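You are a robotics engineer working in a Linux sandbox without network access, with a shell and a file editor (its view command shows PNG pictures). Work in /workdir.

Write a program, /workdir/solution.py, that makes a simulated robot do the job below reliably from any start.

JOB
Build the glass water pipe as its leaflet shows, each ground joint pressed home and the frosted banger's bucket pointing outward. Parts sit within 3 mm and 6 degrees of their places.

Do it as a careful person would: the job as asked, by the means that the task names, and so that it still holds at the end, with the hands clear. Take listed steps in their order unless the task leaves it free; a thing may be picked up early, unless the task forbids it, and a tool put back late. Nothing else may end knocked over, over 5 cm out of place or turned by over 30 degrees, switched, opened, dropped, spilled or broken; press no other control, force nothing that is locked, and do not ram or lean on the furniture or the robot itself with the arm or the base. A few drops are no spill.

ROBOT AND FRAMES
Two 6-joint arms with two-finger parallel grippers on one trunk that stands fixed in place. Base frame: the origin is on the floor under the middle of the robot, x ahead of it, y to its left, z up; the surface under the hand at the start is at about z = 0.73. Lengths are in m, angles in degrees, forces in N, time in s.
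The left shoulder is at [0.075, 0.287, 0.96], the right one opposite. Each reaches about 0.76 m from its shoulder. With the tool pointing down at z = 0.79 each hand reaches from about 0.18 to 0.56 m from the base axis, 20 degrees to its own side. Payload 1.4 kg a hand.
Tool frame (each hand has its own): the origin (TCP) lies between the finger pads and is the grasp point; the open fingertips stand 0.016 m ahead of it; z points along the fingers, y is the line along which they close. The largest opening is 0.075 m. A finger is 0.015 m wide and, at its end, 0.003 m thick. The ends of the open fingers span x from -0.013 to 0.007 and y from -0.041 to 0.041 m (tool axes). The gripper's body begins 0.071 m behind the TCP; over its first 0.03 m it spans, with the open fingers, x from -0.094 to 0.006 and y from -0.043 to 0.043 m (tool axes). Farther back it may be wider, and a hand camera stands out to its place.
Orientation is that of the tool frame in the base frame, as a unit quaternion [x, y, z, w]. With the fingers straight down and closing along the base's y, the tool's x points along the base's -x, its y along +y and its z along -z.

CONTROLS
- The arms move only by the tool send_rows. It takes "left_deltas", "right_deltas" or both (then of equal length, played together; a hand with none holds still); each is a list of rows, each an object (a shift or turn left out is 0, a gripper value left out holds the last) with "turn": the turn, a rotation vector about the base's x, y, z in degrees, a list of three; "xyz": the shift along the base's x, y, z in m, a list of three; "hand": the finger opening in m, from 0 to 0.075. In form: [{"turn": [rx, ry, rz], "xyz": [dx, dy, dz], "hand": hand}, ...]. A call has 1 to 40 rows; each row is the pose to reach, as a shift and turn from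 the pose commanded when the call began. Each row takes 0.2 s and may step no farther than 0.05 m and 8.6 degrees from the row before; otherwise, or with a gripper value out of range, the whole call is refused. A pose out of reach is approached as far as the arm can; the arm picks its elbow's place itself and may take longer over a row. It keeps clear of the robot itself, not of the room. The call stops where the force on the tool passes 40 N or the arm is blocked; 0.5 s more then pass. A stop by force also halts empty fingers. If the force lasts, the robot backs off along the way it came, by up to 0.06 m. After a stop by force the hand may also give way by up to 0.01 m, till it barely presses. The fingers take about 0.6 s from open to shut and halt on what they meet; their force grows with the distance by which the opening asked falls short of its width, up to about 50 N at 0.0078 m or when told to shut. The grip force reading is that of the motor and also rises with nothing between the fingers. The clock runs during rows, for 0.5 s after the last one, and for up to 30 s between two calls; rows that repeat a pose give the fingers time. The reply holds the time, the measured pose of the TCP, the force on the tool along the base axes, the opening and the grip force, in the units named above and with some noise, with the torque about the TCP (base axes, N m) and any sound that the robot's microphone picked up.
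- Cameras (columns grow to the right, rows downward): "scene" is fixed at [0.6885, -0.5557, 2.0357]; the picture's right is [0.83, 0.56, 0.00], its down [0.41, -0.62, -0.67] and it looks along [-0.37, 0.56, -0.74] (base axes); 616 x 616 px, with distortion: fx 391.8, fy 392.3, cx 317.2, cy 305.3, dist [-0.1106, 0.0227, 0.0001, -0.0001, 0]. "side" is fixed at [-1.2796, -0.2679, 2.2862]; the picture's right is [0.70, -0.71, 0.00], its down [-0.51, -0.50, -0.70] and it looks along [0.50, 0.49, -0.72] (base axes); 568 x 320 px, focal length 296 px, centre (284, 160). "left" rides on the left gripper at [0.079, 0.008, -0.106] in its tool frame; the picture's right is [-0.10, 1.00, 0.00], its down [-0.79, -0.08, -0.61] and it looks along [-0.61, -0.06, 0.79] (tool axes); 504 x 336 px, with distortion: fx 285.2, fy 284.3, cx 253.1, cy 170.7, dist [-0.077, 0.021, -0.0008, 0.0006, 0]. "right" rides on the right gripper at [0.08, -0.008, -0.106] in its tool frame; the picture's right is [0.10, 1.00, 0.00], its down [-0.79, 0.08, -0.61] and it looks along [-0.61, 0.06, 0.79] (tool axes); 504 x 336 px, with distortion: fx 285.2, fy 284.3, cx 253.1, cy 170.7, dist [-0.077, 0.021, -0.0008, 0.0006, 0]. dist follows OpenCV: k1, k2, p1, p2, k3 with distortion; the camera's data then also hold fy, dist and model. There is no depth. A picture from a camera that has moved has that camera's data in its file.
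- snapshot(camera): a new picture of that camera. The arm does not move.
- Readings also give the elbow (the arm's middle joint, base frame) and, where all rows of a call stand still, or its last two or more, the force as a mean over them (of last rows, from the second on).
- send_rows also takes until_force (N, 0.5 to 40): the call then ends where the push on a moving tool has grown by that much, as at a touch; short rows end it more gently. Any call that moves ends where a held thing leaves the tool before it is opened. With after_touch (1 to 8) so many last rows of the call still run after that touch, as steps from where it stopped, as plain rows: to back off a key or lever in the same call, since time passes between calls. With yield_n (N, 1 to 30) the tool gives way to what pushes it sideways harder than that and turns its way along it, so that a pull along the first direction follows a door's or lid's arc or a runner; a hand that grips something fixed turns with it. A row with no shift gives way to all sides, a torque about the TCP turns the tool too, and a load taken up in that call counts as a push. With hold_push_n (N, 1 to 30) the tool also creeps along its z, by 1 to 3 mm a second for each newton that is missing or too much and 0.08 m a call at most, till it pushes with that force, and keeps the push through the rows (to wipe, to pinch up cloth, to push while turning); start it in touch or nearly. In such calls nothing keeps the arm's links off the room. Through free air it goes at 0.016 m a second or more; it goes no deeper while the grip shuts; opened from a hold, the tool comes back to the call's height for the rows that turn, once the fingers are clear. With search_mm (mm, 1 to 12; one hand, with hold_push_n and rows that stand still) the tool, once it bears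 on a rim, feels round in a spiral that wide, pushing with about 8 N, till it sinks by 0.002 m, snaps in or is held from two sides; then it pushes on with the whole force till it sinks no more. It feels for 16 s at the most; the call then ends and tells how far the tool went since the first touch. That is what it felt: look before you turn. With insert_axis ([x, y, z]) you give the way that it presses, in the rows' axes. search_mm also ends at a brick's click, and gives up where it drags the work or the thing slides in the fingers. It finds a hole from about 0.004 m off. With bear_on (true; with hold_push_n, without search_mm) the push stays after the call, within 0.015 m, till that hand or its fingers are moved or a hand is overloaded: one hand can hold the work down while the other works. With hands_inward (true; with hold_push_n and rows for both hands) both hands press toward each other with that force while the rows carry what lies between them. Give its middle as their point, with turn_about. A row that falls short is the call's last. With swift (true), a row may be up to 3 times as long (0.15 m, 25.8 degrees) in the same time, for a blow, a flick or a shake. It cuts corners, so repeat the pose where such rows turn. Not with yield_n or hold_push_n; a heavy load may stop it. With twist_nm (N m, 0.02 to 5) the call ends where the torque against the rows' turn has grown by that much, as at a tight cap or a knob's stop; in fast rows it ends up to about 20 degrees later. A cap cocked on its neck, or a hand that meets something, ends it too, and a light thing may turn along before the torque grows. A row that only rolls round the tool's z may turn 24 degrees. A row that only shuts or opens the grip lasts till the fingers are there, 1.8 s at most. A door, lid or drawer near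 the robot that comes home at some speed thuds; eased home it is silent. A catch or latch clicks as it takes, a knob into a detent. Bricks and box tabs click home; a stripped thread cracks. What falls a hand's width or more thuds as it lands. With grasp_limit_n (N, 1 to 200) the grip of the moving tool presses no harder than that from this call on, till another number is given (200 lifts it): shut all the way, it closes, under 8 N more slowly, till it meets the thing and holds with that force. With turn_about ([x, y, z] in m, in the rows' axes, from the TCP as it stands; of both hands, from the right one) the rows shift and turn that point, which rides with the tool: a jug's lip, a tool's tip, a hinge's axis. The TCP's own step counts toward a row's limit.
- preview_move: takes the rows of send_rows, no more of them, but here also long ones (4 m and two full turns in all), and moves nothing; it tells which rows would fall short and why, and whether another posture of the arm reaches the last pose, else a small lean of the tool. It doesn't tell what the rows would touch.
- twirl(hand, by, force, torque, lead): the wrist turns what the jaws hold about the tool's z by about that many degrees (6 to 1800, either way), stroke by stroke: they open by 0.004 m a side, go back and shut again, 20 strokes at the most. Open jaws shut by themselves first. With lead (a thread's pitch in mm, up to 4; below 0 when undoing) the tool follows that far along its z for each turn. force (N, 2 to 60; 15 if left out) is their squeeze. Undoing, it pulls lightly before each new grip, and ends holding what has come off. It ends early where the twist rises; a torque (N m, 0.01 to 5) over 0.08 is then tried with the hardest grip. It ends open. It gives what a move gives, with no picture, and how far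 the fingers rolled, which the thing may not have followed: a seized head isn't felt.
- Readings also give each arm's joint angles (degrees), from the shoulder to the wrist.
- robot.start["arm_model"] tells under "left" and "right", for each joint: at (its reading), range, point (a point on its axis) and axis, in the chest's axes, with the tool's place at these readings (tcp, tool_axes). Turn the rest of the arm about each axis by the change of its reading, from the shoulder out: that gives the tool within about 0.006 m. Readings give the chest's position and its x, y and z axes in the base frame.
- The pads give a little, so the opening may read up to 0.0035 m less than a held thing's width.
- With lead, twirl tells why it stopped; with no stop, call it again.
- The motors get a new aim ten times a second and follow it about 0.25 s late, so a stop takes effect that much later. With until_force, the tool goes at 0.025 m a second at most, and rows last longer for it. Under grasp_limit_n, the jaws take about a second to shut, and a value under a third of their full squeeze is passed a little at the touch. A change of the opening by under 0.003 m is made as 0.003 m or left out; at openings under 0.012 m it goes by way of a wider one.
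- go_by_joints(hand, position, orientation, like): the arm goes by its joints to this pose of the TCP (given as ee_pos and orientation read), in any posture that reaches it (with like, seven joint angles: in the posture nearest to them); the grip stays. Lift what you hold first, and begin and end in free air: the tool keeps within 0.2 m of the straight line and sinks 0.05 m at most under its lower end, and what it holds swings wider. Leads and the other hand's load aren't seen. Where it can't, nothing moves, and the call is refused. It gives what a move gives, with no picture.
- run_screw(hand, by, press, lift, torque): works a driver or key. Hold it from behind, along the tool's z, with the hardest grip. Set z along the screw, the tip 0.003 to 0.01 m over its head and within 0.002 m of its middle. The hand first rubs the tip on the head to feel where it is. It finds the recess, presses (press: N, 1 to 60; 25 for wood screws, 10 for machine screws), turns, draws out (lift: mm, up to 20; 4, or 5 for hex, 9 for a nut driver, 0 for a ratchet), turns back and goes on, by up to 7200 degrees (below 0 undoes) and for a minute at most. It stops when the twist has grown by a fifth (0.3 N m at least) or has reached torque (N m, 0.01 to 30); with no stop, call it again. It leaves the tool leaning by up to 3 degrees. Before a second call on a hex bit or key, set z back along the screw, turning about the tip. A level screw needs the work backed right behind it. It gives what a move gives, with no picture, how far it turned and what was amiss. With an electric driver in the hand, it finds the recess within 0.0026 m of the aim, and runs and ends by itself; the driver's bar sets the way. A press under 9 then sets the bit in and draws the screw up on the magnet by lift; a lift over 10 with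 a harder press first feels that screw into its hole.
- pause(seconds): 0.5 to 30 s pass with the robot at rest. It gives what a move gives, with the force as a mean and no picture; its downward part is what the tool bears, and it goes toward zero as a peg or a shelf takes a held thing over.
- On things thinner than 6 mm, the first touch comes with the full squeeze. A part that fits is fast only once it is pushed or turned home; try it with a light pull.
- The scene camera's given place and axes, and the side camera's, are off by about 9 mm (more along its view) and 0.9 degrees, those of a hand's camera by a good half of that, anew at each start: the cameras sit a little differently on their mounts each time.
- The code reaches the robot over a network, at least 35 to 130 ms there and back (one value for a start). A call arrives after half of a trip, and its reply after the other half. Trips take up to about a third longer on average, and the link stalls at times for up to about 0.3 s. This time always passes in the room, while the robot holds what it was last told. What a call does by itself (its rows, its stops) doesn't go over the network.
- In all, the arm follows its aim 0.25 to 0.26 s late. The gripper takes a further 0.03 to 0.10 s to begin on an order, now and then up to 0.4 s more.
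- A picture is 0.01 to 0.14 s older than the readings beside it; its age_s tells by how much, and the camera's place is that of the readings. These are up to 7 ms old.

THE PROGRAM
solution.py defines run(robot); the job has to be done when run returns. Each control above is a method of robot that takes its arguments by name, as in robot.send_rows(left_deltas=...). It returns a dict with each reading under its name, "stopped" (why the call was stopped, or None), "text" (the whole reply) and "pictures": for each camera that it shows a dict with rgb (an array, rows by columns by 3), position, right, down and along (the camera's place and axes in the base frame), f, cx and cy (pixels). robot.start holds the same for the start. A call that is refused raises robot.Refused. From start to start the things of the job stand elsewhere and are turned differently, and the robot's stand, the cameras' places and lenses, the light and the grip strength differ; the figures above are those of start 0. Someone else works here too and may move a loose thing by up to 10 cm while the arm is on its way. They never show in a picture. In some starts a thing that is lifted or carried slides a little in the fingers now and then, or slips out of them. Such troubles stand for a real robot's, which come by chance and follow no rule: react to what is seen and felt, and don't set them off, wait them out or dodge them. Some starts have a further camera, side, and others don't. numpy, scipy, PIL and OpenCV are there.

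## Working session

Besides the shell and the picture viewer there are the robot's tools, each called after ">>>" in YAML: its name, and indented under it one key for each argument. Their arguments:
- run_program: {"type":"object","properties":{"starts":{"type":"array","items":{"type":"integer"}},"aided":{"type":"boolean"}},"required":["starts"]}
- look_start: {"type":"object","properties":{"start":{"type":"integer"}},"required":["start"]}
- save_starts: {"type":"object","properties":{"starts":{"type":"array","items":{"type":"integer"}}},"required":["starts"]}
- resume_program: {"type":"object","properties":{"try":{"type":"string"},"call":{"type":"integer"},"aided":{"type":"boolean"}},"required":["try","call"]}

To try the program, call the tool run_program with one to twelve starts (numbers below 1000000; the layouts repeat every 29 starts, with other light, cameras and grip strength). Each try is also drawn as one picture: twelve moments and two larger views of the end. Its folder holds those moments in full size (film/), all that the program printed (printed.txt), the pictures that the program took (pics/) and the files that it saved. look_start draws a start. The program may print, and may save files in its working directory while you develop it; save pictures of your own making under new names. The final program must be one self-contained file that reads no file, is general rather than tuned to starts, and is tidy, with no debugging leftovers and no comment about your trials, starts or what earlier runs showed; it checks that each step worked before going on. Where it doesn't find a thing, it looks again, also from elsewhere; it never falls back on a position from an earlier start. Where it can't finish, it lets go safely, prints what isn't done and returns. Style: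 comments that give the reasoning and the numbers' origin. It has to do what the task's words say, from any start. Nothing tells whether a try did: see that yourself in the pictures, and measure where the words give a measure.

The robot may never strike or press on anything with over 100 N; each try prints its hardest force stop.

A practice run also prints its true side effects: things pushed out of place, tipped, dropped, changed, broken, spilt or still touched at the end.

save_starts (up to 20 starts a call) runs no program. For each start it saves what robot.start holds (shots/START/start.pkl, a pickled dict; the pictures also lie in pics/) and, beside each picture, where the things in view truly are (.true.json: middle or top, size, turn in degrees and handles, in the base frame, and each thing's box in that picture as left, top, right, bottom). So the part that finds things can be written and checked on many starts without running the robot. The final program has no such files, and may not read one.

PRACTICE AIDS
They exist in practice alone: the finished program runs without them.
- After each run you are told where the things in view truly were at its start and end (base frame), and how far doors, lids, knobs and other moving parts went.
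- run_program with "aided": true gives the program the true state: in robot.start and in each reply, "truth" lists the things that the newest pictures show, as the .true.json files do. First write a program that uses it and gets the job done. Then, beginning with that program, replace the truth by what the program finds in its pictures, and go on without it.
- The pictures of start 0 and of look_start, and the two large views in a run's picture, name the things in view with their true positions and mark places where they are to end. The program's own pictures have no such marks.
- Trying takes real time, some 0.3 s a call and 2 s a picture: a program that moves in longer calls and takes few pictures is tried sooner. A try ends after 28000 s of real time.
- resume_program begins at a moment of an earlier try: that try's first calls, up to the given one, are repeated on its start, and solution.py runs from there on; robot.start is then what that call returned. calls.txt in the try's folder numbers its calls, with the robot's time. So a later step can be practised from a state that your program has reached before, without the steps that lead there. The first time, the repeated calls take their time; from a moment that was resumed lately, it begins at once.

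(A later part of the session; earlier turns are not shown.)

```bash
cd /workdir; cat src/50_world.py src/52_view.py
```

```text
# ----------------------------------------------------------------------------- the gripper

# Camera in the tool's frame as the robot reports it: shift and rotation vector.
MOUNT = {1: (0.0794, 0.0077, -0.107, -0.4967, -0.5474, 1.6014), -1: (0.0797, -0.0077, -0.106, -0.5333, -0.484, 1.4153)}
# Edges of the left gripper's fingers that its camera sees against the background, triangulated
# from pictures at several openings: finger (sign of y), outward direction, corners in mm with y
# counted from that finger's face. The right gripper is the mirror image.
FINGER_EDGES = [
    (-1, (0, -1, 0), [(8.2, -1.7, 9.7), (8.2, -5.2, -10.5), (8.3, -6.1, -15.9), (8.5, -17.2, -42.9),
                      (8.4, -23.1, -56.4), (8.2, -23.2, -63.2)]),
    (1, (0, 1, 0), [(8.0, 2.2, 9.9), (8.1, 5.2, -7.8), (7.7, 6.8, -14.8), (6.6, 22.0, -48.5), (6.6, 23.0, -53.1),
                    (6.2, 23.4, -66.1)]),
    (-1, (0, 1, 0), [(5.5, -0.3, 14.9), (-6.4, -0.1, 13.9)]),
    (1, (0, -1, 0), [(6.7, 0.1, 14.1), (-6.1, 0.2, 15.2)]),
    (-1, (0, 1, 0), [(-8.9, -0.1, 9.8), (-17.4, -0.1, 0.2), (-30.1, -0.9, -13.9), (-46.8, -2.0, -32.3),
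                     (-53.2, -2.4, -39.9)]),
    (1, (0, -1, 0), [(-9.4, 0.1, 9.9), (-17.4, 0.0, 0.1), (-29.5, 0.8, -13.3), (-43.3, 1.8, -28.3)]),
    (1, (0, 0, 1), [(8.3, -29.4, -65.9), (8.2, -13.3, -65.8)])]
# Cross-sections of a finger in mm: place along z, x of its far edge, thickness.
FINGER_SECTIONS = [(14.5, -6.5, 1.4), (-14, -30, 6), (-52, -63, 22.5), (-71, -90, 23.3)]
FINGER = [[(x, y, z) for z, far, thick in pair for x, y in ((8, 0), (8, thick), (far, 0), (far, thick * 0.8))]
          for pair in zip(FINGER_SECTIONS, FINGER_SECTIONS[1:])]
FINGERS = {sign: [Block(OTHER, np.array(piece) * (1, sign, 1)) for piece in FINGER] for sign in (-1, 1)}
HAND_BODY = [box(OTHER, (-94, 8), (-43, 43), (-92, -65)), rod(OTHER, (-44, 0, -92), (-44, 0, -200), 33)]
HAND_CAMERA = [box(OTHER, (0, 70), (-8, 8), (-130, -115)), box(OTHER, (65, 105), (-26, 26), (-135, -100))]
WRIST_MOTOR = 0.075  # it stands out along the fifth joint's axis
LINKS = [[rod(OTHER, (0, 0, -25), (0, 0, reach / MM + 25), 38)] for reach in (UPPER_ARM, FOREARM, WRIST_LINK, WRIST_MOTOR)]
PLATFORM = [box(OTHER, (-80, 160), (-410, 410), (820, 910))]


def hand_spheres():
    """The gripper as spheres in the tool's frame: middles when shut, radii, and the way (along y) that each opens."""
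    z, far, thick = np.array(FINGER_SECTIONS[::-1]).T
    spheres = []
    for at in np.r_[15.5, 11, 5, -2, -9, -17, -27, -38, -50, -62]:
        edge, wall = np.interp(at, z, far) - 1, np.interp(at, z, thick) + 0.5
        spheres += [(x, sign * y, at, 0, sign) for x in np.linspace(8, edge, 2 + int((8 - edge) / 13))
                    for y in (0, wall) for sign in (-1, 1)]
    spheres += [(x, y, -82, 14, 0) for x in np.linspace(-84, -3, 5) for y in np.linspace(-36, 36, 4)]
    spheres += [(-44, 0, at, 40, 0) for at in (-115, -140, -166)]
    spheres += [(x, 0, -122, 10, 0) for x in (10, 35, 60)] + [(85, y, -114, 21, 0) for y in (-8, 8)]
    spheres = np.array(spheres)
    return spheres[:, :3] * MM, spheres[:, 3] * MM, spheres[:, 4]


HAND_POINTS, HAND_RADII, HAND_OPENS = hand_spheres()


def hand_points(poses, opening):
    """The spheres' middles for a stack of tool poses, with one opening or one for each."""
    spread = np.multiply.outer(opening / 2, HAND_OPENS)[..., None] * poses[:, None, :3, 1]
    return carry(poses, HAND_POINTS) + spread


# ----------------------------------------------------------------------------- what is where

class Body:
    """A rigid thing. Its pose is kept relative to what bears it: a rack, the part below or a hand."""

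    def __init__(self, name, solids, first):
        self.name, self.solids, self.states = name, solids, slice(first, first + 6)
        self.parent, self.local, self.missed = None, None, False
        self.round = len(solids) == 1 and isinstance(solids[0], Lathe)
        self.looks = sorted({solid.look for solid in solids})
        self.skin = np.concatenate([carry(solid.pose, solid.skin()) for solid in solids])
        self.middle = (self.skin.min(0) + self.skin.max(0)) / 2
        self.radius = length(self.skin - self.middle).max()

    @property
    def known(self):
        return self.local is not None and (self.parent is None or self.parent.known)

    @property
    def lost(self):
        """A thing that was missed at its place stays an obstacle there until it is found again."""
        return self.local is None or self.missed or self.parent is not None and self.parent.lost

    @property
    def pose(self):
        return self.local if self.parent is None else self.parent.pose @ self.local

    @property
    def centre(self):
        return carry(self.pose, self.middle)

    def rides_on(self, body):
        return self is body or isinstance(self.parent, Body) and self.parent.rides_on(body)

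    def sensitivity(self, size):
        """How the body moves in the world with each of the estimated states."""
        out = np.zeros((6, size)) if self.parent is None else self.parent.sensitivity(size)
        out[:, self.states] = adjoint(self.pose)
        return out

    def save(self):
        return self.local

    def restore(self, saved, step):
        self.local = None if saved is None else saved @ nudge(step)


class Arm:
    """An arm's readings and the errors in them: the camera's seat (6), the joints' zeros (6),
    the place of the whole arm (6) and the play that each joint happens to sit in (6)."""
    known, lost = True, False
    # Standard deviations. Together they make up the millimetres and 2 to 6 degrees by which the readings are off.
    PLAY = np.array([0.15, 0.08, 0.1, 0.15, 0.2, 0.2]) * DEG
    SPREAD = np.r_[np.array([3.5, 3.5, 5.5]) * MM, [0.35 * DEG] * 3, [0.45 * DEG] * 3, [2 * DEG] * 3, [1 * MM] * 3,
                   [0.12 * DEG] * 3, PLAY]

    def __init__(self, name, side, first):
        self.name, self.side, self.states = name, side, slice(first, first + 24)
        self.errors, self.shoulder = np.zeros(24), frame(SHOULDER[side])
        self.for_zeros, self.for_sag = calibration(side)
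        self.q = self.q_seen = self.read = self.reported_mount = self.opening = None

    def set_read(self, pose):
        self.read, self.q = pose, joints_for(self.side, pose)
        self.restore(self.errors, 0)

    def save(self):
        return self.errors

    def restore(self, saved, step):
        self.errors = saved + step
        camera, zeros, place, play = self.errors.reshape(4, 6)
        self.mount, self.slack = nudge(np.array(MOUNT[self.side])) @ nudge(camera), zeros + play
        self.stand = self.shoulder @ nudge(self.for_zeros @ zeros + self.for_sag + place) @ inverse(self.shoulder)
        self.pose, self.points, self.axes = self.placed(self.q)

    def placed(self, q):
        """Like forward: where the arm truly is when it reads q."""
        tool, points, axes = forward(self.side, q + self.slack + sag(q))
        return self.stand @ tool, carry(self.stand, points), axes @ self.stand[:3, :3].T

    def reading_at(self, pose):
        """The joint angles that the arm reads when its tool truly is at pose."""
        q = joints_for(self.side, inverse(self.stand) @ pose) - self.slack
        return q - sag(q)

    def hand(self):
        """The gripper as groups of solids with their poses."""
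        fingers = [(FINGERS[sign], self.pose @ frame((0, sign * self.opening / 2, 0))) for sign in (-1, 1)]
        return fingers + [(HAND_BODY, self.pose)]

    def whole(self):
        ways = np.r_[np.diff(self.points[1:5], axis=0), self.side * self.axes[4:5]]
        links = [(solids, frame(start, swing(UP, unit(way)))) for solids, start, way in zip(LINKS, self.points[1:], ways)]
        return self.hand() + [(HAND_CAMERA, self.pose)] + links

    def sensitivity(self, size):
        out = np.zeros((6, size))
        joints = np.c_[np.cross(self.points, self.axes), self.axes].T
        whole = adjoint(self.shoulder)
        out[:, self.states][:, 6:] = np.c_[joints + whole @ self.for_zeros, whole, joints]
        return out

    @property
    def camera(self):
        return self.pose @ self.mount

    def camera_sensitivity(self, size):
        out = self.sensitivity(size)
        out[:, self.states][:, :6] = adjoint(self.camera)
        return out

    def finger_outline(self):
        rows = []
        for sign, outward, corners in FINGER_EDGES:
            corners = np.array(corners) * MM + (0, sign * self.opening / 2, 0)
            for a, b in zip(corners, corners[1:]):
                count = int(np.clip(length(b - a) / (2.5 * MM), 2, 8))
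                rows += [np.r_[a + (k + 0.5) / count * (b - a), unit(b - a), outward] for k in range(count)]
        rows = np.array(rows) * np.tile((1, self.side, 1), 3)
        return rows[:, :3], rows[:, 3:6], rows[:, 6:]


class World:
    """All poses and the arms' errors in one Kalman filter that is fed with outlines in pictures."""

    def __init__(self):
        self.arms = {1: Arm("left", 1, 0), -1: Arm("right", -1, 24)}
        shapes = dict(SHAPES, **{"base": BASE, "left rack": RACK, "right rack": RACK, "leaflet": LEAFLET})
        self.bodies = {name: Body(name, solids, 48 + 6 * k) for k, (name, solids) in enumerate(shapes.items())}
        self.base, self.racks = self.bodies["base"], {1: self.bodies["left rack"], -1: self.bodies["right rack"]}
        self.bench = None  # the kit's middle, which is where the base is first seen
        self.size = 48 + 6 * len(self.bodies)
        self.covariance = np.diag(np.r_[Arm.SPREAD, Arm.SPREAD, np.zeros(self.size - 48)] ** 2)
        self.nodes = list(self.arms.values()) + list(self.bodies.values())

    def known_bodies(self):
        return [body for body in self.bodies.values() if body.known]

    def seat(self, part):
        """Where the part belongs, turned like the base: that points the banger's bucket outward."""
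        parent, foot, _ = SEATS[part.name]
        return frame(carry(self.bodies[parent].pose, np.array(foot) * MM), self.base.pose[:3, :3])

    def in_socket(self, part):
        return part.parent is self.bodies[SEATS[part.name][0]]

    def holes(self, body):
        """The places that are made for a part, each as what has the hole and the part's pose in it."""
        if body.name in SEATS:
            rack, below = self.racks[SLOTS[body.name][0]], self.bodies[SEATS[body.name][0]]
            if not rack.lost:
                yield rack, rack.pose @ slot_pose(body.name)
            if not below.lost and below.rides_on(self.base):
                yield below, self.seat(body)

    def put(self, body, parent, pose, spread, about=None):
        """Start afresh with this body at pose."""
        body.parent, body.missed = parent, False
        body.local = pose if parent is None else inverse(parent.pose) @ pose
        self.covariance[body.states] = 0
        self.covariance[:, body.states] = 0
        self.loosen(body, spread, about)

    def loosen(self, body, spread, about=None):
        """Allow for a shift (mm) and a turn (degrees) in the frame about, or else upright about its middle."""
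        about = frame(body.centre) if about is None else about
        root = adjoint(inverse(body.pose) @ about) * spread * np.repeat([MM, DEG], 3)
        root[5] *= not body.round
        self.covariance[body.states, body.states] += root @ root.T

    def save(self):
        return self.covariance.copy(), [(node, vars(node).copy()) for node in self.nodes]

    def restore(self, saved):
        self.covariance = saved[0].copy()
        for node, state in saved[1]:
            vars(node).update(state)

    def age(self, arm):
        """A joint that has moved by a degree or so has forgotten where in its play it sat."""
        moved = np.inf if arm.q_seen is None else abs(arm.q - arm.q_seen)
        keep, arm.q_seen = 0.97 * np.exp(-moved / (1.5 * DEG)) * np.ones(6), arm.q
        play = np.arange(arm.states.stop - 6, arm.states.stop)
        self.covariance[play] *= keep[:, None]
        self.covariance[:, play] *= keep
        self.covariance[play, play] += (1 - keep ** 2) * Arm.PLAY ** 2
        arm.restore(arm.errors * np.r_[np.ones(18), keep], 0)

    def screens(self, arm):
        """Every solid that can hide a thing from this arm's camera, as (owner, solid, pose)."""
        other = self.arms[-arm.side]
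        groups = ([(body, body.solids, body.pose) for body in self.bodies.values() if not body.lost]
                  + [(arm, *group) for group in arm.hand()] + [(other, *group) for group in other.whole()])
        return [(owner, solid, pose) for owner, solids, pose in groups for solid in solids]

    def outlines(self, view, bodies, spacing=4):
        """Where the bodies show against another look, a point each spacing pixels:
        world points, pixels, outward normals, looks and the index of the body."""
        camera = view.arm.camera
        eye, found = camera[:3, 3], [np.zeros((0, 11))]
        for index, body in enumerate(bodies):
            for solid in body.solids:
                place = body.pose @ solid.pose
                ahead = carry(inverse(camera) @ place, solid.middle)
                if ahead[2] + solid.radius < 0.02 or np.hypot(*ahead[:2]) - 1.6 * solid.radius > 1.2 * ahead[2]:
                    continue
                step = spacing * max(length(ahead), 0.08) / view.focal * (1.5 if isinstance(solid, Block) else 1)
                points, along, outward = solid.outline(carry(inverse(place), eye), step)
                found.append(np.c_[carry(place, points), along @ place[:3, :3].T, outward @ place[:3, :3].T,
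                                   np.tile((solid.look, index), (len(points), 1))])
        found = np.concatenate(found)
        pixels, normals, keep = view.normals(camera, found[:, :3], found[:, 3:6], found[:, 6:9])
        points, pixels, normals, (looks, owners) = found[keep, :3], pixels[keep], normals[keep], found[keep, 9:].T.astype(int)
        rays = view.rays(camera, np.concatenate([pixels + by * normals for by in (0.4, 2.5, -1.5)]))
        keep, distance = np.ones(len(points), bool), length(points - eye) - 0.7 * MM
        for owner, solid, pose in self.screens(view.arm):
            beside, outside, inside = first_hit([solid], pose, eye, rays).reshape(3, -1)
            alike, own = looks == solid.look, owners == (bodies.index(owner) if owner in bodies else -1)
            keep &= np.where(alike & own, np.isinf(beside),
                             (np.minimum(outside, inside) > distance) & (np.isinf(outside) | ~alike))
        return points[keep], pixels[keep], normals[keep], looks[keep], owners[keep]

    def measure(self, view, bodies):
        """For each body in view and for the camera's own fingers: the outline (pixels, normals, looks), how
        a motion of the body against the camera shifts it, and how the states make that motion."""
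        arm, terms = view.arm, {}
        points, pixels, normals, looks, owners = self.outlines(view, bodies)
        pieces = [(body, *(each[owners == k] for each in (points, pixels, normals, looks))) for k, body in enumerate(bodies)]
        live = arm is self.arms[arm.side]
        if live:
            points, along, outward = arm.finger_outline()
            pixels, normals, keep = view.normals(arm.mount, points, along, outward)
            pieces.append((arm, carry(arm.pose, points[keep]), pixels[keep], normals[keep], np.full(keep.sum(), OTHER)))
        for body, points, *outline in pieces:
            if len(points) > 3:
                pull = view.gradients(arm.camera, points, outline[1])
                chain = body.sensitivity(self.size) - live * arm.camera_sensitivity(self.size)
                terms[view, body] = outline, np.c_[pull, np.cross(points, pull)], chain
        return terms

    def shown(self, views, body):
        """For each point in view on the outline of the body, and of all that it bears: is it there within 2 pixels?"""
        shown, family = [np.zeros(0, bool)], [each for each in self.bodies.values() if not each.lost and each.rides_on(body)]
        for view in views:
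            _, pixels, normals, looks, _ = self.outlines(view, family)
            if len(pixels):
                shown.append(view.edges(pixels, normals, looks, 2)[1] > 0)
        return np.concatenate(shown)

    def agreement(self, views, body):
        """The share of that outline that is there; low, too, where little of it is in view."""
        shown = self.shown(views, body)
        return shown.sum() / (len(shown) + 5)

    def fit(self, views, bodies):
        """Update from these views, seeking each outline within ever fewer pixels. An outline
        that still disagrees in the end belongs to something that has moved, and is left out."""
        saved = [node.save() for node in self.nodes]
        values, vectors = np.linalg.eigh(self.covariance)
        root = (vectors * np.sqrt(np.maximum(values, 0)))[:, values > 1e-14]
        step, information, widest = np.zeros(root.shape[1]), np.eye(root.shape[1]), np.inf
        for most in (45, 30, 18, 10, 5, 3):
            if most > 1.5 * widest:
                continue
            terms, widest = [], 0
            for view in views:
                for outline, slopes, chain in self.measure(view, bodies).values():
                    chain = chain @ root
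                    reach = min(most, 8 + 4 * np.sqrt((slopes @ (chain @ chain.T) * slopes).sum(1).mean()))
                    misfit, trust = view.edges(*outline, int(reach))
                    widest = max(widest, reach)
                    if most > 5 or ((abs(misfit) < most / 2) & (trust > 0)).mean() > 0.3:
                        terms.append((misfit, trust, slopes, chain, max(0.6, reach / 5)))
            start = step
            for _ in range(4):
                information, pull = np.eye(len(step)), -step
                for misfit, trust, slopes, chain, scale in terms:
                    left = misfit - slopes @ (chain @ (step - start))
                    # Neighbouring points share their errors: an outline counts as some 25 points at most.
                    weight = trust / (1 + (left / scale) ** 2) ** 1.5 / (scale ** 2 * (1 + len(left) / 25))
                    information = information + chain.T @ (slopes.T @ (weight[:, None] * slopes)) @ chain
                    pull = pull + chain.T @ (slopes.T @ (weight * left))
                step = step + np.linalg.solve(information, pull)
            change = root @ step
            for node, before in zip(self.nodes, saved):
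                node.restore(before, change[node.states])
        self.covariance = root @ np.linalg.solve(information, root.T)
        return step @ step


# ----------------------------------------------------------------------------- seeing

def segment(rgb):
    """The chance of each look, for blocks of 2 x 2 pixels, by the small U-Net at the end of this file.
    Glass has no colour or edge of its own to go by, so it has to be told from its surroundings."""
    layers = iter(network())

    def layer(x):
        kernel, bias = next(layers)
        rim = len(kernel) // 2
        windows = sliding_window_view(np.pad(x, ((rim, rim), (rim, rim), (0, 0))), kernel.shape[:2], (0, 1))
        return np.tensordot(windows, kernel, ((3, 4, 2), (0, 1, 2))) + bias

    def block(x):
        x = np.maximum(x, 0)
        return np.maximum(x + layer(x), 0)

    def fold(x):
        return x.reshape(len(x) // 2, 2, x.shape[1] // 2, -1).swapaxes(1, 2).reshape(len(x) // 2, x.shape[1] // 2, -1)

    def unfold(x):
        return x.reshape(*x.shape[:2], 2, -1).swapaxes(1, 2).reshape(2 * len(x), 2 * x.shape[1], -1)

    rows, columns = rgb.shape[:2]
    x = (np.sqrt(rgb / white_of(rgb) + 0.02) - 0.7) @ np.array([[1, 1, 1], [4, 0, -4], [-3, 6, -3]]).T
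    levels = [np.pad(x.astype(np.float32), ((0, -rows % 16), (0, -columns % 16), (0, 0)))]
    for _ in range(4):
        levels.append(block(layer(fold(levels[-1]))))
    x = block(levels.pop())
    for finer in levels[:0:-1]:
        x = block(unfold(layer(x)) + finer)
    x = layer(np.maximum(layer(x), 0))[:rows // 2, :columns // 2]
    x = np.exp(x - x.max(2, keepdims=True))
    return np.moveaxis(x / x.sum(2, keepdims=True), 2, 0).copy()


def white_of(rgb):
    """The brightness of the table and the wall, which fill most of any picture."""
    return max(np.percentile(rgb[::4, ::4].mean(2), 85), 1)


def sample(image, pixels):
    pixels = np.asarray(pixels, np.float32)
    return cv2.remap(image, pixels[..., 0], pixels[..., 1], cv2.INTER_LINEAR, borderMode=cv2.BORDER_REPLICATE)


class View:
    """One picture of a hand's camera, with what it shows and the way between points and pixels."""

    def __init__(self, arm, picture):
        self.arm, self.rgb = arm, picture["rgb"]
        self.focal, self.centre = picture["f"], np.array([picture["cx"], picture["cy"]])
        self.scale = np.array([picture["f"], picture.get("fy", picture["f"])])
        self.dist = np.array(picture.get("dist", np.zeros(5)), float)
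        self.extent = np.array(self.rgb.shape[1::-1])
        self.chances = segment(self.rgb)
        self.clutter = self.chances[CLEAR:].sum(0)  # any of the parts
        # The fingers are dark; their edge lies half way between the darkest and the brightest nearby.
        shade = cv2.GaussianBlur((self.rgb.mean(2) / white_of(self.rgb)).astype(np.float32), (0, 0), 0.7)
        low, high = cv2.erode(shade, np.ones((7, 7))), cv2.dilate(shade, np.ones((7, 7)))
        self.darkness = 0.5 + 2 * (np.where((low < 0.45) & (high - low > 0.2), (low + high) / 2, 0.45) - shade)

    def chance(self, look, pixels):
        return sample(self.darkness, pixels) if look == OTHER else sample(self.chances[look], (pixels - 0.5) / 2)

    def edges(self, pixels, normals, looks, reach):
        """How far out along each normal its look ends, the nearest end within reach, and how sharply (0: not at all)."""
        steps = np.arange(-reach, reach + 1)
        spots = pixels[:, None] + normals[:, None] * steps[:, None]
        profiles = np.zeros(spots.shape[:2])
        for look in set(looks):
            profiles[looks == look] = self.chance(look, spots[looks == look])
        inner, outer = profiles[:, :-1] - 0.5, 0.5 - profiles[:, 1:]
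        ends = (inner >= 0) & (outer > 0) & self.inside(spots[:, 1:], 1)
        # Where a rack or the plate gives way to a part, it is only hidden and does not end.
        ends &= ~np.isin(looks, (BAMBOO, PLATE))[:, None] | (sample(self.clutter, (spots[:, 1:] - 0.5) / 2) < 0.25)
        places = steps[:-1] + inner / np.maximum(inner + outer, 1e-9) * ends
        nearest = np.arange(len(pixels)), np.where(ends, abs(places), np.inf).argmin(1)
        return places[nearest], ends[nearest] * np.clip((inner + outer)[nearest] / 0.25, 0, 1)

    def distort(self, flat):
        k1, k2, p1, p2, k3 = self.dist
        x, y = flat[..., 0], flat[..., 1]
        rr = np.minimum(x * x + y * y, 2.5)
        grow = 1 + rr * (k1 + rr * (k2 + rr * k3))
        return np.stack([x * grow + 2 * p1 * x * y + p2 * (rr + 2 * x * x),
                         y * grow + p1 * (rr + 2 * y * y) + 2 * p2 * x * y], -1)

    def project(self, camera, points):
        local = carry(inverse(camera), points)
        return self.distort(local[..., :2] / np.maximum(local[..., 2:], 1e-3)) * self.scale + self.centre

    def rays(self, camera, pixels):
        flat = bent = (pixels - self.centre) / self.scale
        for _ in range(4):
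            flat = flat + bent - self.distort(flat)
        return unit(np.c_[flat, np.ones(len(flat))] @ camera[:3, :3].T)

    def inside(self, pixels, border=3):
        return ((pixels > border) & (pixels < self.extent - 1 - border)).all(-1)

    def normals(self, camera, points, along, outward):
        """Pixels of outline points, their outward normals in the picture, and which are in view."""
        pixels = self.project(camera, points)
        normals = unit((self.project(camera, points + 1e-4 * along) - pixels)[:, ::-1] * (1e3, -1e3))
        normals *= np.where(((self.project(camera, points + 1e-4 * outward) - pixels) * normals).sum(1) < 0, -1, 1)[:, None]
        return pixels, normals, self.inside(pixels) & ((points - camera[:3, 3]) @ camera[:3, 2] > 0.02)

    def gradients(self, camera, points, normals):
        """Pixels that each point's picture moves along its normal for each metre that it moves."""
        moved = self.project(camera, points[:, None] + 1e-5 * np.eye(3)) - self.project(camera, points)[:, None]
        return (moved * normals[:, None]).sum(2) / 1e-5
```

```bash
cd /workdir; cat src/55_plan.py src/60_motion.py
```

```text
# ----------------------------------------------------------------------------- planning

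BACK_OFF = 0.05      # along the fingers, which takes their tips clear of any part
SPARE = 0.018        # by which the fingers open wider than the part
LEAST_SPARE = 0.007  # the same where it lies close to something; the aim is good to 2 mm a side
LIFT = 0.045         # takes any part out of its hole in the rack
FIRM_PUSH = 22       # N; nearly twice what a ground joint takes to snap home
GOOD_ENOUGH = 3.2    # merit of a move that needs no search for a regrasp; the best have about 4.7
PARK = {side: frame((0.29, 0.43 * side, 1.02), tool_axes(0.0, 25 * DEG)) for side in (1, -1)}


class Grips:
    """The ways to hold a part: tool poses in its frame, with width, worth and the push that each may give.

    The fingers close across one of its cylinders, pitched by any angle to the cylinder's axis. A grip on a mere
    rim, or on what goes into the socket, only serves to turn the part over, and may give no push."""

    def __init__(self, part):
        poses, widths, worths, pushes = [], [], [], []
        for solid in part.solids:
            for z0, z1, r0, slope in zip(solid.z0, solid.z1, solid.r0, solid.slope):
                in_socket = solid is part.solids[0] and z0 < (SEATS[part.name][2] - 0.1) * MM
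                rim = z1 - z0 < 5 * MM
                if abs(slope) > 0.05 or z1 - z0 < (3.4 if part.round else 9) * MM or in_socket and not part.round:
                    continue
                height, depth, pitch, spin = combinations(
                    np.linspace(z0 + 2 * MM, z1 - 2 * MM, 1 if rim else 4), np.array([0, 6, 11]) * MM,
                    np.arange(-175, 180, 10) * DEG, [0.0] if part.round else np.arange(24) * 15 * DEG)
                tools = frame(np.outer(height, UP), tool_axes(spin, pitch)) @ frame(np.outer(-depth, UP))
                contact = self.contact(tools, z0, z1)
                width, tools = 2 * max(r0, r0 + slope * (z1 - z0)), solid.pose @ tools
                good = contact > min(4 * MM, 0.9 * (z1 - z0))
                # No wider piece of the part may come between the fingers, even 2 mm off the aim.
                for miss in (-2 * MM, 2 * MM):
                    points = hand_points(shifted(tools[good], miss * solid.pose[:3, 2]), width + 1 * MM)
                    room = clearance_from(part.solids, frame(), points.reshape(-1, 3), 0.045)
                    good[good] = (room.reshape(points.shape[:2]) > HAND_RADII).all(1)
                # Held far beside its foot, a part aims badly. A push there pries, and from about 1 N m on tips the base.
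                lever = length(carry(solid.pose, np.outer(height[good], UP))[:, :2])
                poses += [tools[good]]
                widths += [np.full(good.sum(), width)]
                worths += [np.minimum(contact[good] / (14 * MM), 1) - 15 * depth[good] - 750 * lever ** 2]
                pushes += [np.minimum(0.75 / np.maximum(lever, 1e-3), 0 if rim or in_socket else 30)]
        self.poses, self.widths, self.worths, self.pushes = map(np.concatenate, (poses, widths, worths, pushes))

    @staticmethod
    def contact(tools, z0, z1):
        """Length of the cylinder's axis that lies on the pads, 2 mm inside the fingers' edges."""
        x, _, z = np.moveaxis(carry(inverse(tools), np.outer(np.linspace(z0, z1, 24), UP)), -1, 0) / MM
        at, far, _ = np.array(FINGER_SECTIONS[::-1]).T
        return ((abs(z - 0.5) < 12.5) & (x < 6) & (x > np.interp(z, at, far) + 2)).mean(1) * (z1 - z0)


def resting(part, axes):
    """The part's pose with these axes in which it touches a level top and has its middle over the origin."""
    return frame(np.r_[-(axes @ part.middle)[:2], -(part.skin @ axes[2]).min()], axes)


def rest_poses(part):
    """How a part can rest on a level top, the steadiest way first."""
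    normals = -ConvexHull(part.skin).equations[:, :3]
    if part.round:
        outline = np.c_[np.hypot(*part.skin[:, :2].T), part.skin[:, 2]]
        flat = -ConvexHull(np.r_[outline, outline * (-1, 1)]).equations
        normals = np.c_[abs(flat[:, 0]), 0 * flat[:, 0], flat[:, 1]]
    heights = (((part.skin.mean(0) if part.round else part.middle) - part.skin) @ normals.T).max(0)
    kept = []
    for k in np.argsort(heights):
        near = angle_between(normals, normals[k]) < 25 * DEG
        if heights[k] < heights[near].min() + 1 * MM and all(angle_between(normals[k], n) > 12 * DEG for n in kept):
            kept.append(normals[k])
    return np.array([resting(part, swing(normal, UP)) for normal in kept])


def backed_off(pose, by=BACK_OFF):
    return shifted(pose, -by * pose[..., :3, 2])


class Move:
    """Taking a part with a grip (the tool's pose in its frame) and bringing it to the pose goal."""

    def __init__(self, merit, arm, grip, width, spare, push, goal, to_seat):
        self.merit, self.arm, self.grip, self.width, self.spare, self.push = merit, arm, grip, width, spare, push
        self.goal, self.to_seat = goal, to_seat


class Planner:
    """Finds grips, viewpoints and ways for the arms that keep clear of everything known."""

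    def __init__(self, world):
        self.world, self.random = world, np.random.default_rng(0)
        self.grips = {name: Grips(world.bodies[name]) for name in SEATS}
        self.failed = []  # tool poses at which something went wrong; others are tried first

    def room(self, arm, poses, opening, ignore=(), close=(), sweep=(0,)):
        """Clearance of the arm and its load at each tool pose, with the other arm shifted by each of sweep. The
        fingertips may come 6 mm nearer to the table and to the bodies in close, since a touch there is harmless."""
        world = self.world
        _, joints, axes = arm.placed(arm.reading_at(poses))
        forearm = np.stack([joints[:, 3] + share * (joints[:, 2] - joints[:, 3]) for share in (0, 0.25, 0.5)]
                           + [joints[:, 4] + share * WRIST_MOTOR * arm.side * axes[:, 4] for share in (0.55, 0.92)], 1)
        loads = [body for body in world.known_bodies() if body.parent is arm and body not in ignore]
        points = np.concatenate([hand_points(poses, opening), forearm]
                                + [carry(poses @ body.local, body.skin) for body in loads], 1)
        radii, leeway = np.zeros((2, points.shape[1]))
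        radii[:len(HAND_RADII) + 5] = np.r_[HAND_RADII, [0.05] * 5]
        leeway[np.flatnonzero(HAND_POINTS[:, 2] > -0.02)] = 6 * MM
        room, flat = points[..., 2] - TABLE_Z + leeway, points.reshape(-1, 3)
        # The leaflet and the robot are known less well than the glass, so they get a wider berth.
        things = [(body.solids, body.pose, leeway if body in close else -0.01 if body.solids is LEAFLET else 0)
                  for body in world.known_bodies() if body not in ignore and body not in loads]
        things += [(PLATFORM, frame(), -0.005)]
        if world.bench is not None:
            things += [(CORNER, world.bench, 0)]
            room = np.minimum(room, BENCH_HALF_WIDTH - abs(points[..., 1] - world.bench[1, 3]))
        things += [(solids, shifted(pose, by), -0.015) for solids, pose in world.arms[-arm.side].whole() for by in sweep]
        for solids, pose, allowance in things:
            room = np.minimum(room, clearance_from(solids, pose, flat, 0.1).reshape(room.shape) + allowance)
        return (room - radii).min(1)

    def merit(self, arm, poses, widths, lift, part, close, spare):
        """How good each tool pose is for closing on the part or letting it go; -inf where it will not do.
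        Room counts up to 12 mm and the joints' margin up to 12 degrees, as the arm's errors stay well within those.
        Fingers that close level, and a wrist near the middle of its range, are preferred."""
        merit = np.full(len(poses), -np.inf)
        index = np.flatnonzero((abs(poses[:, 2, 1]) < 0.3) & (poses[:, 2, 2] < 0.1))
        poses, widths = poses[index], widths[index]
        q = arm.reading_at(np.array([poses, shifted(poses, lift * UP), backed_off(poses)]))
        q, margin = q[0], joint_margin(q).min(0)
        room = np.where(margin > 4 * DEG, 1.0, -1.0)
        for tools, opening in ((poses, widths + spare), (poses, widths), (backed_off(poses), widths + spare)):
            left = np.flatnonzero(room > 2 * MM)
            for batch in (left[first:first + 300] for first in range(0, len(left), 300)):
                room[batch] = np.minimum(room[batch], self.room(arm, tools[batch], opening[batch], [part], close, ()))
        ease = np.minimum(room / (12 * MM), 1) + np.minimum(margin / (12 * DEG), 1)
        strain = abs(poses[:, 2, 1]) + 0.1 * abs(q[:, 5]) + 0.1 * abs(q[:, 4] - np.pi / 2)
        for failed in self.failed:
            strain += 0.7 * (abs((poses - failed) * (1, 1, 1, 10)).max((1, 2)) < 0.35)
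        merit[index] = np.where(room > 2 * MM, ease - strain, -np.inf)
        return merit

    def rate(self, arm, part, poses, grips, widths, lift, close=(), spare=SPARE):
        """Merit of each grip (columns) on the part at each pose (rows), and the poses spun about its axis to suit."""
        poses = poses[:, None]
        if part.round:
            axis = poses[..., :3, 2]
            tilted = turn(np.multiply.outer(angle_between(axis, UP), (0, 1, 0)))
            poses = (upright(poses[..., :3, 3], heading(axis)) @ frame(axes=tilted)
                     @ upright((0, 0, 0), np.arange(24) * 15 * DEG))
        tools = poses[:, None] @ grips[:, None]
        widths = np.broadcast_to(widths[:, None], tools.shape[:3]).ravel()
        merit = self.merit(arm, tools.reshape(-1, 4, 4), widths, lift, part, close, spare).reshape(tools.shape[:3])
        return merit.max(2), poses[np.arange(len(poses))[:, None], merit.argmax(2)]

    def rate_seat(self, arm, part, grips, widths):
        """Like rate, at the part's seat. A low pitch lets the camera see the joint and spares the soft wrist.
        The banger can also be stood in its socket with its bucket turned aside, at the cost of another move."""
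        spins = np.zeros(1) if part.round else np.r_[-120:-29:15, 0, 30:121:15] * DEG
        merit, poses = self.rate(arm, part, self.world.seat(part) @ upright((0, 0, 0), spins), grips, widths,
                                 CLEAR_HEIGHTS[part.name] + 0.02, [self.world.bodies[SEATS[part.name][0]]])
        pitch = angle_between(grips[:, :3, 2], -UP) * np.where(grips[:, 2, 0] < 0, 1, -1.5)
        merit -= 0.8 * abs(pitch - 12 * DEG) + 1.5 * (spins != 0)[:, None]
        return merit.max(0), poses[merit.argmax(0), np.arange(len(grips))]

    def rate_pick(self, arm, part, grips, widths, spare):
        supports = [self.world.base, *self.world.racks.values(), part.parent]
        merit, poses = self.rate(arm, part, part.pose[None], grips, widths, LIFT, supports, spare)
        return merit[0], poses[0]

    def rests(self, part):
        """How the part can be left on the table: in each steady rest and, on a wide foot, so nearly upright
        that it will right itself. The banger is also stood up, to be caught by its bucket."""
        rests, lean = rest_poses(part), self.steadiness(part, frame()) - 12 * DEG
        rests = [rest[:3, :3] for k, rest in enumerate(rests) if abs(rest[2, 2]) < 0.9
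                 and (k == 0 or (self.steadiness(part, rest) > 10 * DEG if part.round else k == 1))]
        return rests + [np.eye(3), turn((0, lean, 0))] * bool(lean > 8 * DEG or not part.round)

    def places(self, part, axes):
        """Poses on the table, which begins 0.26 m before the kit's middle, for a part that is tilted
        like these axes, with 25 mm to spare for rolling."""
        count = 30 if axes[2, 2] > 0.9 else 200
        spots = self.world.bench[:3, 3] + self.random.uniform((-0.18, -0.42, 0), (0.06, 0.42, 0), (4 * count, 3))
        poses = upright(spots, self.random.uniform(-np.pi, np.pi, len(spots))) @ resting(part, axes)
        points = carry(poses, part.skin)
        room = np.min([clearance_from(body.solids, body.pose, points.reshape(-1, 3)).reshape(points.shape[:2]).min(1)
                       for body in self.world.known_bodies() if body is not part], 0)
        return poses[room > 0.025][:count]

    @staticmethod
    def steadiness(part, rest):
        """The angle by which a part at rest has to tip lengthwise before it falls."""
        x, _, z = carry(rest, part.skin).T
        foot = x[z < 0.5 * MM] - x.mean()
        return np.arctan2(min(foot.max(), -foot.min()), z.mean())

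    def spread_out(self, grips, merit, count):
        """So many grips that will do: the best of each direction, and others at random if those are too few."""
        chosen, usable = [], np.argsort(-merit)[:(merit > -np.inf).sum()]
        for k in usable:
            if len(chosen) < count and all(abs(grips[k, :3, :3] - grips[j, :3, :3]).max() > 0.1 for j in chosen):
                chosen.append(k)
        return np.array(chosen + list(self.random.permutation(np.setdiff1d(usable, chosen))), int)[:count]

    def move(self, merit, arm, part, k, spare, start, goal, to_seat):
        """The move with the part's grip k, which was rated with the part spun to start and to goal."""
        grips, spin = self.grips[part.name], inverse(part.pose) @ start
        return Move(merit, arm, spin @ grips.poses[k], grips.widths[k], spare, grips.pushes[k], goal @ inverse(spin), to_seat)

    def seat_worths(self, part):
        """For each arm: what each grip is worth for seating the part, and the part's pose then. A grip that cannot
        press a joint home costs a second one, in which nothing else matters as much."""
        grips, worths = self.grips[part.name], {}
        cost = 0 if part.name in DROP_IN else 6 if self.world.in_socket(part) else 0.4
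        for arm in self.world.arms.values():
            merit, poses = self.rate_seat(arm, part, grips.poses, grips.widths)
            merit[grips.pushes == 0] = -np.inf
            lags = lag_per_newton(*arm.placed(arm.reading_at(poses @ grips.poses))[1:], poses[:, None, :3, 3])
            push = np.minimum(grips.pushes, MOST_LAG / abs(lags).max(1))
            worths[arm] = merit + grips.worths - cost * np.maximum(1 - push / FIRM_PUSH, 0), poses
        return worths

    def stopovers(self, part, worths):
        """The places on the table from which the part is best taken to its seat, with that move's merit.
        Where there is no such move, it is still some gain if the part gets nearer to upright, or else
        just into the open and crosswise to the arm, where the wrist can pitch farthest to raise it."""
        grips, chosen = self.grips[part.name], []
        for places in (self.places(part, axes) for axes in self.rests(part)):
            gain = places[:, 2, 2] - part.pose[2, 2]
            onward = np.where(gain > 0.3, gain - 3, 0.5 * abs(places[:, 1, 2]) - 4.4)
            for arm, (worth, _) in worths.items():
                few = self.spread_out(grips.poses, worth, 20 if part.round else 60)
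                if len(few):
< truncated 71 characters >w], grips.widths[few], LIFT)[0]
                    onward = np.maximum(onward, (merit + worth[few]).max(1))
            best = np.argsort(-onward)[:50]
            chosen.append((places[best], onward[best]))
        return map(np.concatenate, zip(*chosen))

    def next_move(self, part, spare, earlier):
        """The pick and the put-down that bring the part to its seat, or else to a place on the table
        from where a new grip will: a lying part is first turned so that it points at the arm. Each of the
        earlier moves with it counts against another stopover, as a part seldom stays just as it was left."""
        grips, worths, moves = self.grips[part.name], self.seat_worths(part), []
        for arm, (worth, goals) in worths.items():
            fit = np.flatnonzero(worth > -np.inf)
            if len(fit):
                merit, starts = self.rate_pick(arm, part, grips.poses[fit], grips.widths[fit], spare)
                best = (merit + worth[fit]).argmax()
                k = fit[best]
                moves.append(self.move(merit[best] + worth[k], arm, part, k, spare, starts[best], goals[k], True))
        if not self.world.in_socket(part) and all(move.merit < GOOD_ENOUGH for move in moves):
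            places, onward = self.stopovers(part, worths)
            for arm in worths:
                picks, starts = self.rate_pick(arm, part, grips.poses, grips.widths, spare)
                few = self.spread_out(grips.poses, picks + grips.worths, 25 if part.round else 60)
                if len(few):
                    merit, goals = self.rate(arm, part, places, grips.poses[few], grips.widths[few], LIFT)
                    # The worse of the two moves counts most, and a regrasp has to gain something.
                    first = merit + (picks + grips.worths)[few] - 0.8
                    merit = 0.8 * np.minimum(first, onward[:, None]) + 0.1 * (first + onward[:, None]) - 0.5 - 0.3 * earlier
                    place, k = np.unravel_index(merit.argmax(), merit.shape)
                    moves.append(self.move(merit.max(), arm, part, few[k], spare, starts[few[k]], goals[place, k], False))
        return max((move for move in moves if move.merit > -5), default=None, key=lambda move: move.merit)

    def put_down(self, part):
        """The best pose on the table for the part as it sits in the hand now: at worst, tilted as it is."""
        arm, (places, onward) = part.parent, self.stopovers(part, self.seat_worths(part))
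        places = np.concatenate([places] + [self.places(part, axes) for axes in self.rests(part) + [part.pose[:3, :3]]])
        onward = np.r_[np.maximum(onward, 0), np.zeros(len(places) - len(onward))]
        merit, goals = self.rate(arm, part, places, inverse(part.local)[None], np.array([arm.opening]), LIFT)
        return goals[(merit[:, 0] + onward).argmax(), 0]

    def stroke(self, part):
        """For a loose part that no grip fits: a level stroke of the shut fingers through its middle that pushes it
        toward more room, and rather toward the robot. Gives the arm and the tool's first and last pose, or None."""
        world, points, strokes = self.world, carry(part.pose, part.skin), []
        low, high = points[:, 2].min(), points[:, 2].max()
        way, behind, share, yaw, pitch = combinations(np.arange(16) * np.pi / 8, (0.4, 0.7, 1), (0.3, 0.6, 0.85),
                                                      np.arange(-80, 81, 40) * DEG, (0, 25 * DEG))
        ways = np.c_[np.cos(way), np.sin(way), 0 * way]
        others = [body for body in world.known_bodies() if body is not part and carry(body.pose, body.skin)[:, 2].max() > low + 5 * MM]
        ahead = points + np.multiply.outer((0.01, 0.025, 0.045), ways)[:, :, None]
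        room = np.min([clearance_from(body.solids, body.pose, ahead.reshape(-1, 3), 0.04) for body in others], 0)
        room = room.reshape(ahead.shape[:3]).min(2)
        gain = np.where(room.min(0) > -2 * MM, room[2] / 0.02 - share, -np.inf) + np.sign(world.bench[0, 3] - 0.08 - part.centre[0]) * ways[:, 0]
        for arm in world.arms.values():
            tips = np.c_[np.tile(part.centre[:2], (len(way), 1)), low + share * (high - low)]
            middles = backed_off(frame(tips, tool_axes(heading(part.centre - SHOULDER[arm.side]) + yaw, pitch)), 0.015)
            first, last = shifted(middles, -ways * (behind * part.radius + 0.01)[:, None]), shifted(middles, 0.015 * ways)
            merit, supports = gain.copy(), [world.base, *world.racks.values()]
            for poses, ignore in ((first, ()), (backed_off(first), ()), (middles, [part]), (last, [part]), (backed_off(last), [part])):
                left = np.flatnonzero((merit > -np.inf) & (joint_margin(arm.reading_at(poses)) > 4 * DEG))
                clear = left[self.room(arm, poses[left], 0.0, ignore, supports) > 3 * MM]
                merit[np.setdiff1d(np.arange(len(merit)), clear)] = -np.inf
            strokes.append((merit.max(), arm, first[merit.argmax()], last[merit.argmax()]))
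        best = max(strokes, key=lambda stroke: stroke[0])
        return best[1:] if best[0] > -np.inf else None

    def viewpoint(self, arm, target, distance, unlike=(), ignore=(), sweep=(0,)):
        """A tool pose whose camera sees the target from about this distance, clear of the fingers
        in the picture and, as far as can be, square to the directions in unlike."""
        yaw, pitch, far, side = combinations(np.arange(-120, 121, 15), np.arange(-25, 70, 13), (1, 1.25, 1.55), (-0.35, 0, 0.35))
        tools = frame(axes=tool_axes(heading(target - SHOULDER[arm.side]) + yaw * DEG, pitch * DEG))
        cameras = tools @ arm.mount
        sights = (cameras[:, :3, :3] @ unit(np.c_[side, 0 * side - 0.24, 0 * side + 1])[..., None])[..., 0]
        tools = shifted(tools, target - sights * (far * distance)[:, None] - cameras[:, :3, 3])
        q = arm.reading_at(tools)
        # The hand stays above any part that may be lying about unseen.
        keep = (joint_margin(q) > 6 * DEG) & (hand_points(tools, arm.opening)[..., 2].min(1) > TABLE_Z + 0.07)
        tools, sights, q, far, side = tools[keep], sights[keep], q[keep], far[keep], side[keep]
        if not len(tools):
            return None
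        room = self.room(arm, tools, arm.opening, sweep=sweep)
        hidden = np.zeros(len(tools))
        for offset in np.r_[np.eye(3), -np.eye(3)] * 0.012:
            hidden += np.any([first_hit([solid], pose, target + offset, -sights) < far * distance
                              for owner, solid, pose in self.world.screens(arm) if owner is not arm and owner not in ignore], 0)
        merit = np.minimum(room / 0.04, 1) - 0.3 * hidden - (far - 1) - 0.2 * abs(side) - 0.05 * length(q - arm.q)
        for other in unlike:
            merit += 2 * length(np.cross(sights, unit(other))) / len(unlike)
        merit[room < 0.02] = -np.inf
        return tools[merit.argmax()] if merit.max() > -np.inf else None

    def route(self, arm, goal, opening, least=0.0):
        """Joint angles along a clear way to a goal with at least this room, and the room at each; None if there is none.
        The way is the cheapest through a few raised poses, whose legs are checked only as they are needed."""
        ends = np.array([arm.pose, goal])
        raised = [shifted(ends, height * UP + back * unit((SHOULDER[arm.side] - ends[:, :3, 3]) * (1, 1, 0)))
                  for height, back in ((0.03, 0), (0.07, 0), (0.13, 0), (0.06, 0.07), (0.14, 0.1), (0, 0.08))]
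        q = arm.reading_at(np.concatenate([ends, backed_off(ends), PARK[arm.side][None]] + raised))
        q = np.r_[q, q[:2].mean(0) + self.random.normal(size=(12, 6)) * (0.2, 0.3, 0.3, 0.3, 0.2, 0.2)]
        poses = arm.placed(q)[0]
        room = self.room(arm, poses, opening)
        if room[1] < least or joint_margin(q[1]) < 0.5 * DEG:
            return None
        floor = min(0.012, room[0] - 2 * MM, room[1] - 2 * MM)
        keep = np.r_[True, True, (joint_margin(q[2:]) > 3 * DEG) & (room[2:] > floor)]
        q, poses = q[keep], poses[keep]
        cost = length(poses[:, None, :3, 3] - poses[:, :3, 3]) + 0.1 * length(q[:, None] - q) + 0.02
        legs = {}
        while True:
            total, previous = dijkstra(cost, indices=0, return_predecessors=True)
            if np.isinf(total[1]):
                return None
            stops = [1]
            while stops[0]:
                stops.insert(0, previous[stops[0]])
            pairs = list(zip(stops, stops[1:]))
            if all(pair in legs for pair in pairs):
                return [legs[pair] for pair in pairs]
            for a, b in set(pairs) - set(legs):
                along = np.linspace(q[a], q[b], 3 + int(cost[a, b] / 0.012))
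                room = self.room(arm, arm.placed(along)[0], opening)
                legs[a, b] = along, room
                crowding = (np.maximum(1 - room / 0.035, 0) ** 2).mean()
                cost[a, b] = cost[a, b] * (1 + 25 * crowding) if room.min() >= floor else np.inf


# ----------------------------------------------------------------------------- moving

class Hands:
    """The robot's controls in terms of true tool poses.

    A joint comes to rest short of its aim by its friction and sag. Every move therefore
    changes the aim by as much as the joints have to change, which keeps that lag out of it."""

    def __init__(self, robot, world):
        self.robot, self.world, self.snaps = robot, world, 0
        self.note(robot.start)
        self.aim = {arm: arm.q for arm in world.arms.values()}
        for arm in world.arms.values():
            arm.reported_mount = inverse(arm.read) @ self.reported_camera(robot.start["pictures"][arm.name])

    @staticmethod
    def reported_camera(picture):
        axes = Rotation.from_matrix(np.c_[picture["right"], picture["down"], picture["along"]]).as_matrix()
        return frame(picture["position"], axes)

    def note(self, reply):
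        self.reply = reply
        self.snaps += "snap" in reply.get("text", "")
        for arm in self.world.arms.values():
            axes = Rotation.from_quat(reply[arm.name + "_orientation"]).as_matrix()
            arm.set_read(frame(reply[arm.name + "_ee_pos"], axes))
            arm.opening = reply[arm.name + "_opening"]

    def force(self, arm):
        """The force on the tool, as a mean where the last rows stood still."""
        return np.array(self.reply.get(arm.name + "_mean force", self.reply[arm.name + "_contact_force"]))

    def picture(self, arm):
        picture = self.robot.snapshot(camera=arm.name)["pictures"][arm.name]
        arm.set_read(self.reported_camera(picture) @ inverse(arm.reported_mount))
        self.world.age(arm)
        return View(arm, picture)

    def play(self, arm, aims, opening=None, **options):
        """Send the arm through these joint aims, a row each. Tells whether it got through them all."""
        fingers = {} if opening is None else {"hand": float(np.clip(opening, 0, 0.075))}
        for first in range(0, len(aims), 40):
            batch, start = np.array(aims[first:first + 40]), forward(arm.side, self.aim[arm])[0]
            steps = [between(start, pose) for pose in forward(arm.side, batch)[0]]
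            rows = [dict(fingers, xyz=shift.tolist(), turn=(rotvec / DEG).tolist()) for shift, rotvec in steps]
            try:
                self.note(self.robot.send_rows(**{arm.name + "_deltas": rows}, **options))
            except self.robot.Refused:
                return False
            # After a stop, or a row that fell short, the robot takes the pose where it is for its aim.
            if self.reply["stopped"] or "out of reach" in self.reply["text"]:
                self.aim.update({each: each.q for each in (self.aim if self.reply["stopped"] else [arm])})
                self.note(self.robot.pause(seconds=1.5))  # what has slipped out comes to rest, and the fingers shut
                return False
            self.aim[arm] = batch[-1]
        return True

    @staticmethod
    def paced(arm, along, stride):
        """Rows along these joint angles that step by stride at most, and by 7.5 degrees."""
        poses = forward(arm.side, along)[0]
        turns = length(rotvec_of(poses[1:, :3, :3] @ poses[:-1, :3, :3].swapaxes(1, 2)))
        time = np.r_[0, np.cumsum(np.maximum(length(np.diff(poses[:, :3, 3], axis=0)) / stride, turns / (7.5 * DEG)) + 1e-6)]
        rows = np.linspace(0, time[-1], 2 + int(time[-1]))[1:]
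        return list(np.transpose([np.interp(rows, time, angles) for angles in along.T]))

    def aim_for(self, arm, aim, stride=0.012, still=0):
        """Change the joints' aim and hold it for so many rows."""
        return self.play(arm, self.paced(arm, np.array([self.aim[arm], aim]), stride) + [aim] * still)

    def glide(self, arm, pose, stride=0.012, still=0, opening=None):
        """Take the tool to a pose nearby along a straight line."""
        shift, rotvec = between(arm.pose, pose)
        shares = np.linspace(0, 1, 2 + int(length(shift) / 0.015 + length(rotvec) / 0.2))
        along = np.array([arm.reading_at(moved_by(arm.pose, share * shift, share * rotvec)) for share in shares])
        rows = self.paced(arm, along - along[0] + self.aim[arm], stride)
        return self.play(arm, rows + rows[-1:] * still, opening)

    def settle(self, arm, pose, within=0.8 * MM, tries=3):
        """Correct until the tool is at pose; its height matters half as much. Tells whether the way was free:
        friction swallows up to 7 mm of a correction, and one that fails by more is taken back."""
        for _ in range(tries):
            aim, (shift, rotvec) = self.aim[arm], between(arm.pose, pose)
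            if length(shift * (1, 1, 0.5)) < within and length(rotvec) < 1.2 * DEG:
                break
            if not self.glide(arm, moved_by(arm.pose, shift, 0.8 * rotvec)):
                return False
            if length(between(arm.pose, pose)[0]) > max(0.7 * length(shift), 8 * MM):
                self.aim_for(arm, aim)
                return False
        return True

    def follow(self, arm, legs, opening=None):
        """Play a route of the planner's: slowly where there is little room, with a halt at each corner."""
        rows, lag = [], self.aim[arm] - arm.q
        way = np.cumsum([0] + [length(along[-1] - along[0]) for along, _ in legs])
        for (along, room), begin, end in zip(legs, way, way[1:]):
            # After a long way the joints end up with another lag, which is best taken as none.
            share = np.linspace(begin, end, len(along))[:, None] / max(way[-1], 0.5)
            rows += self.paced(arm, along + (1 - share) * lag, np.clip(np.minimum(room[1:], room[:-1]), 0.012, 0.04))
            rows += rows[-1:]
        return self.play(arm, rows, opening)

    def fingers(self, arm, opening, **options):
        """Five rows also cover the half second by which the gripper may begin late."""
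        return self.play(arm, [self.aim[arm]] * 5, opening, **options)
```

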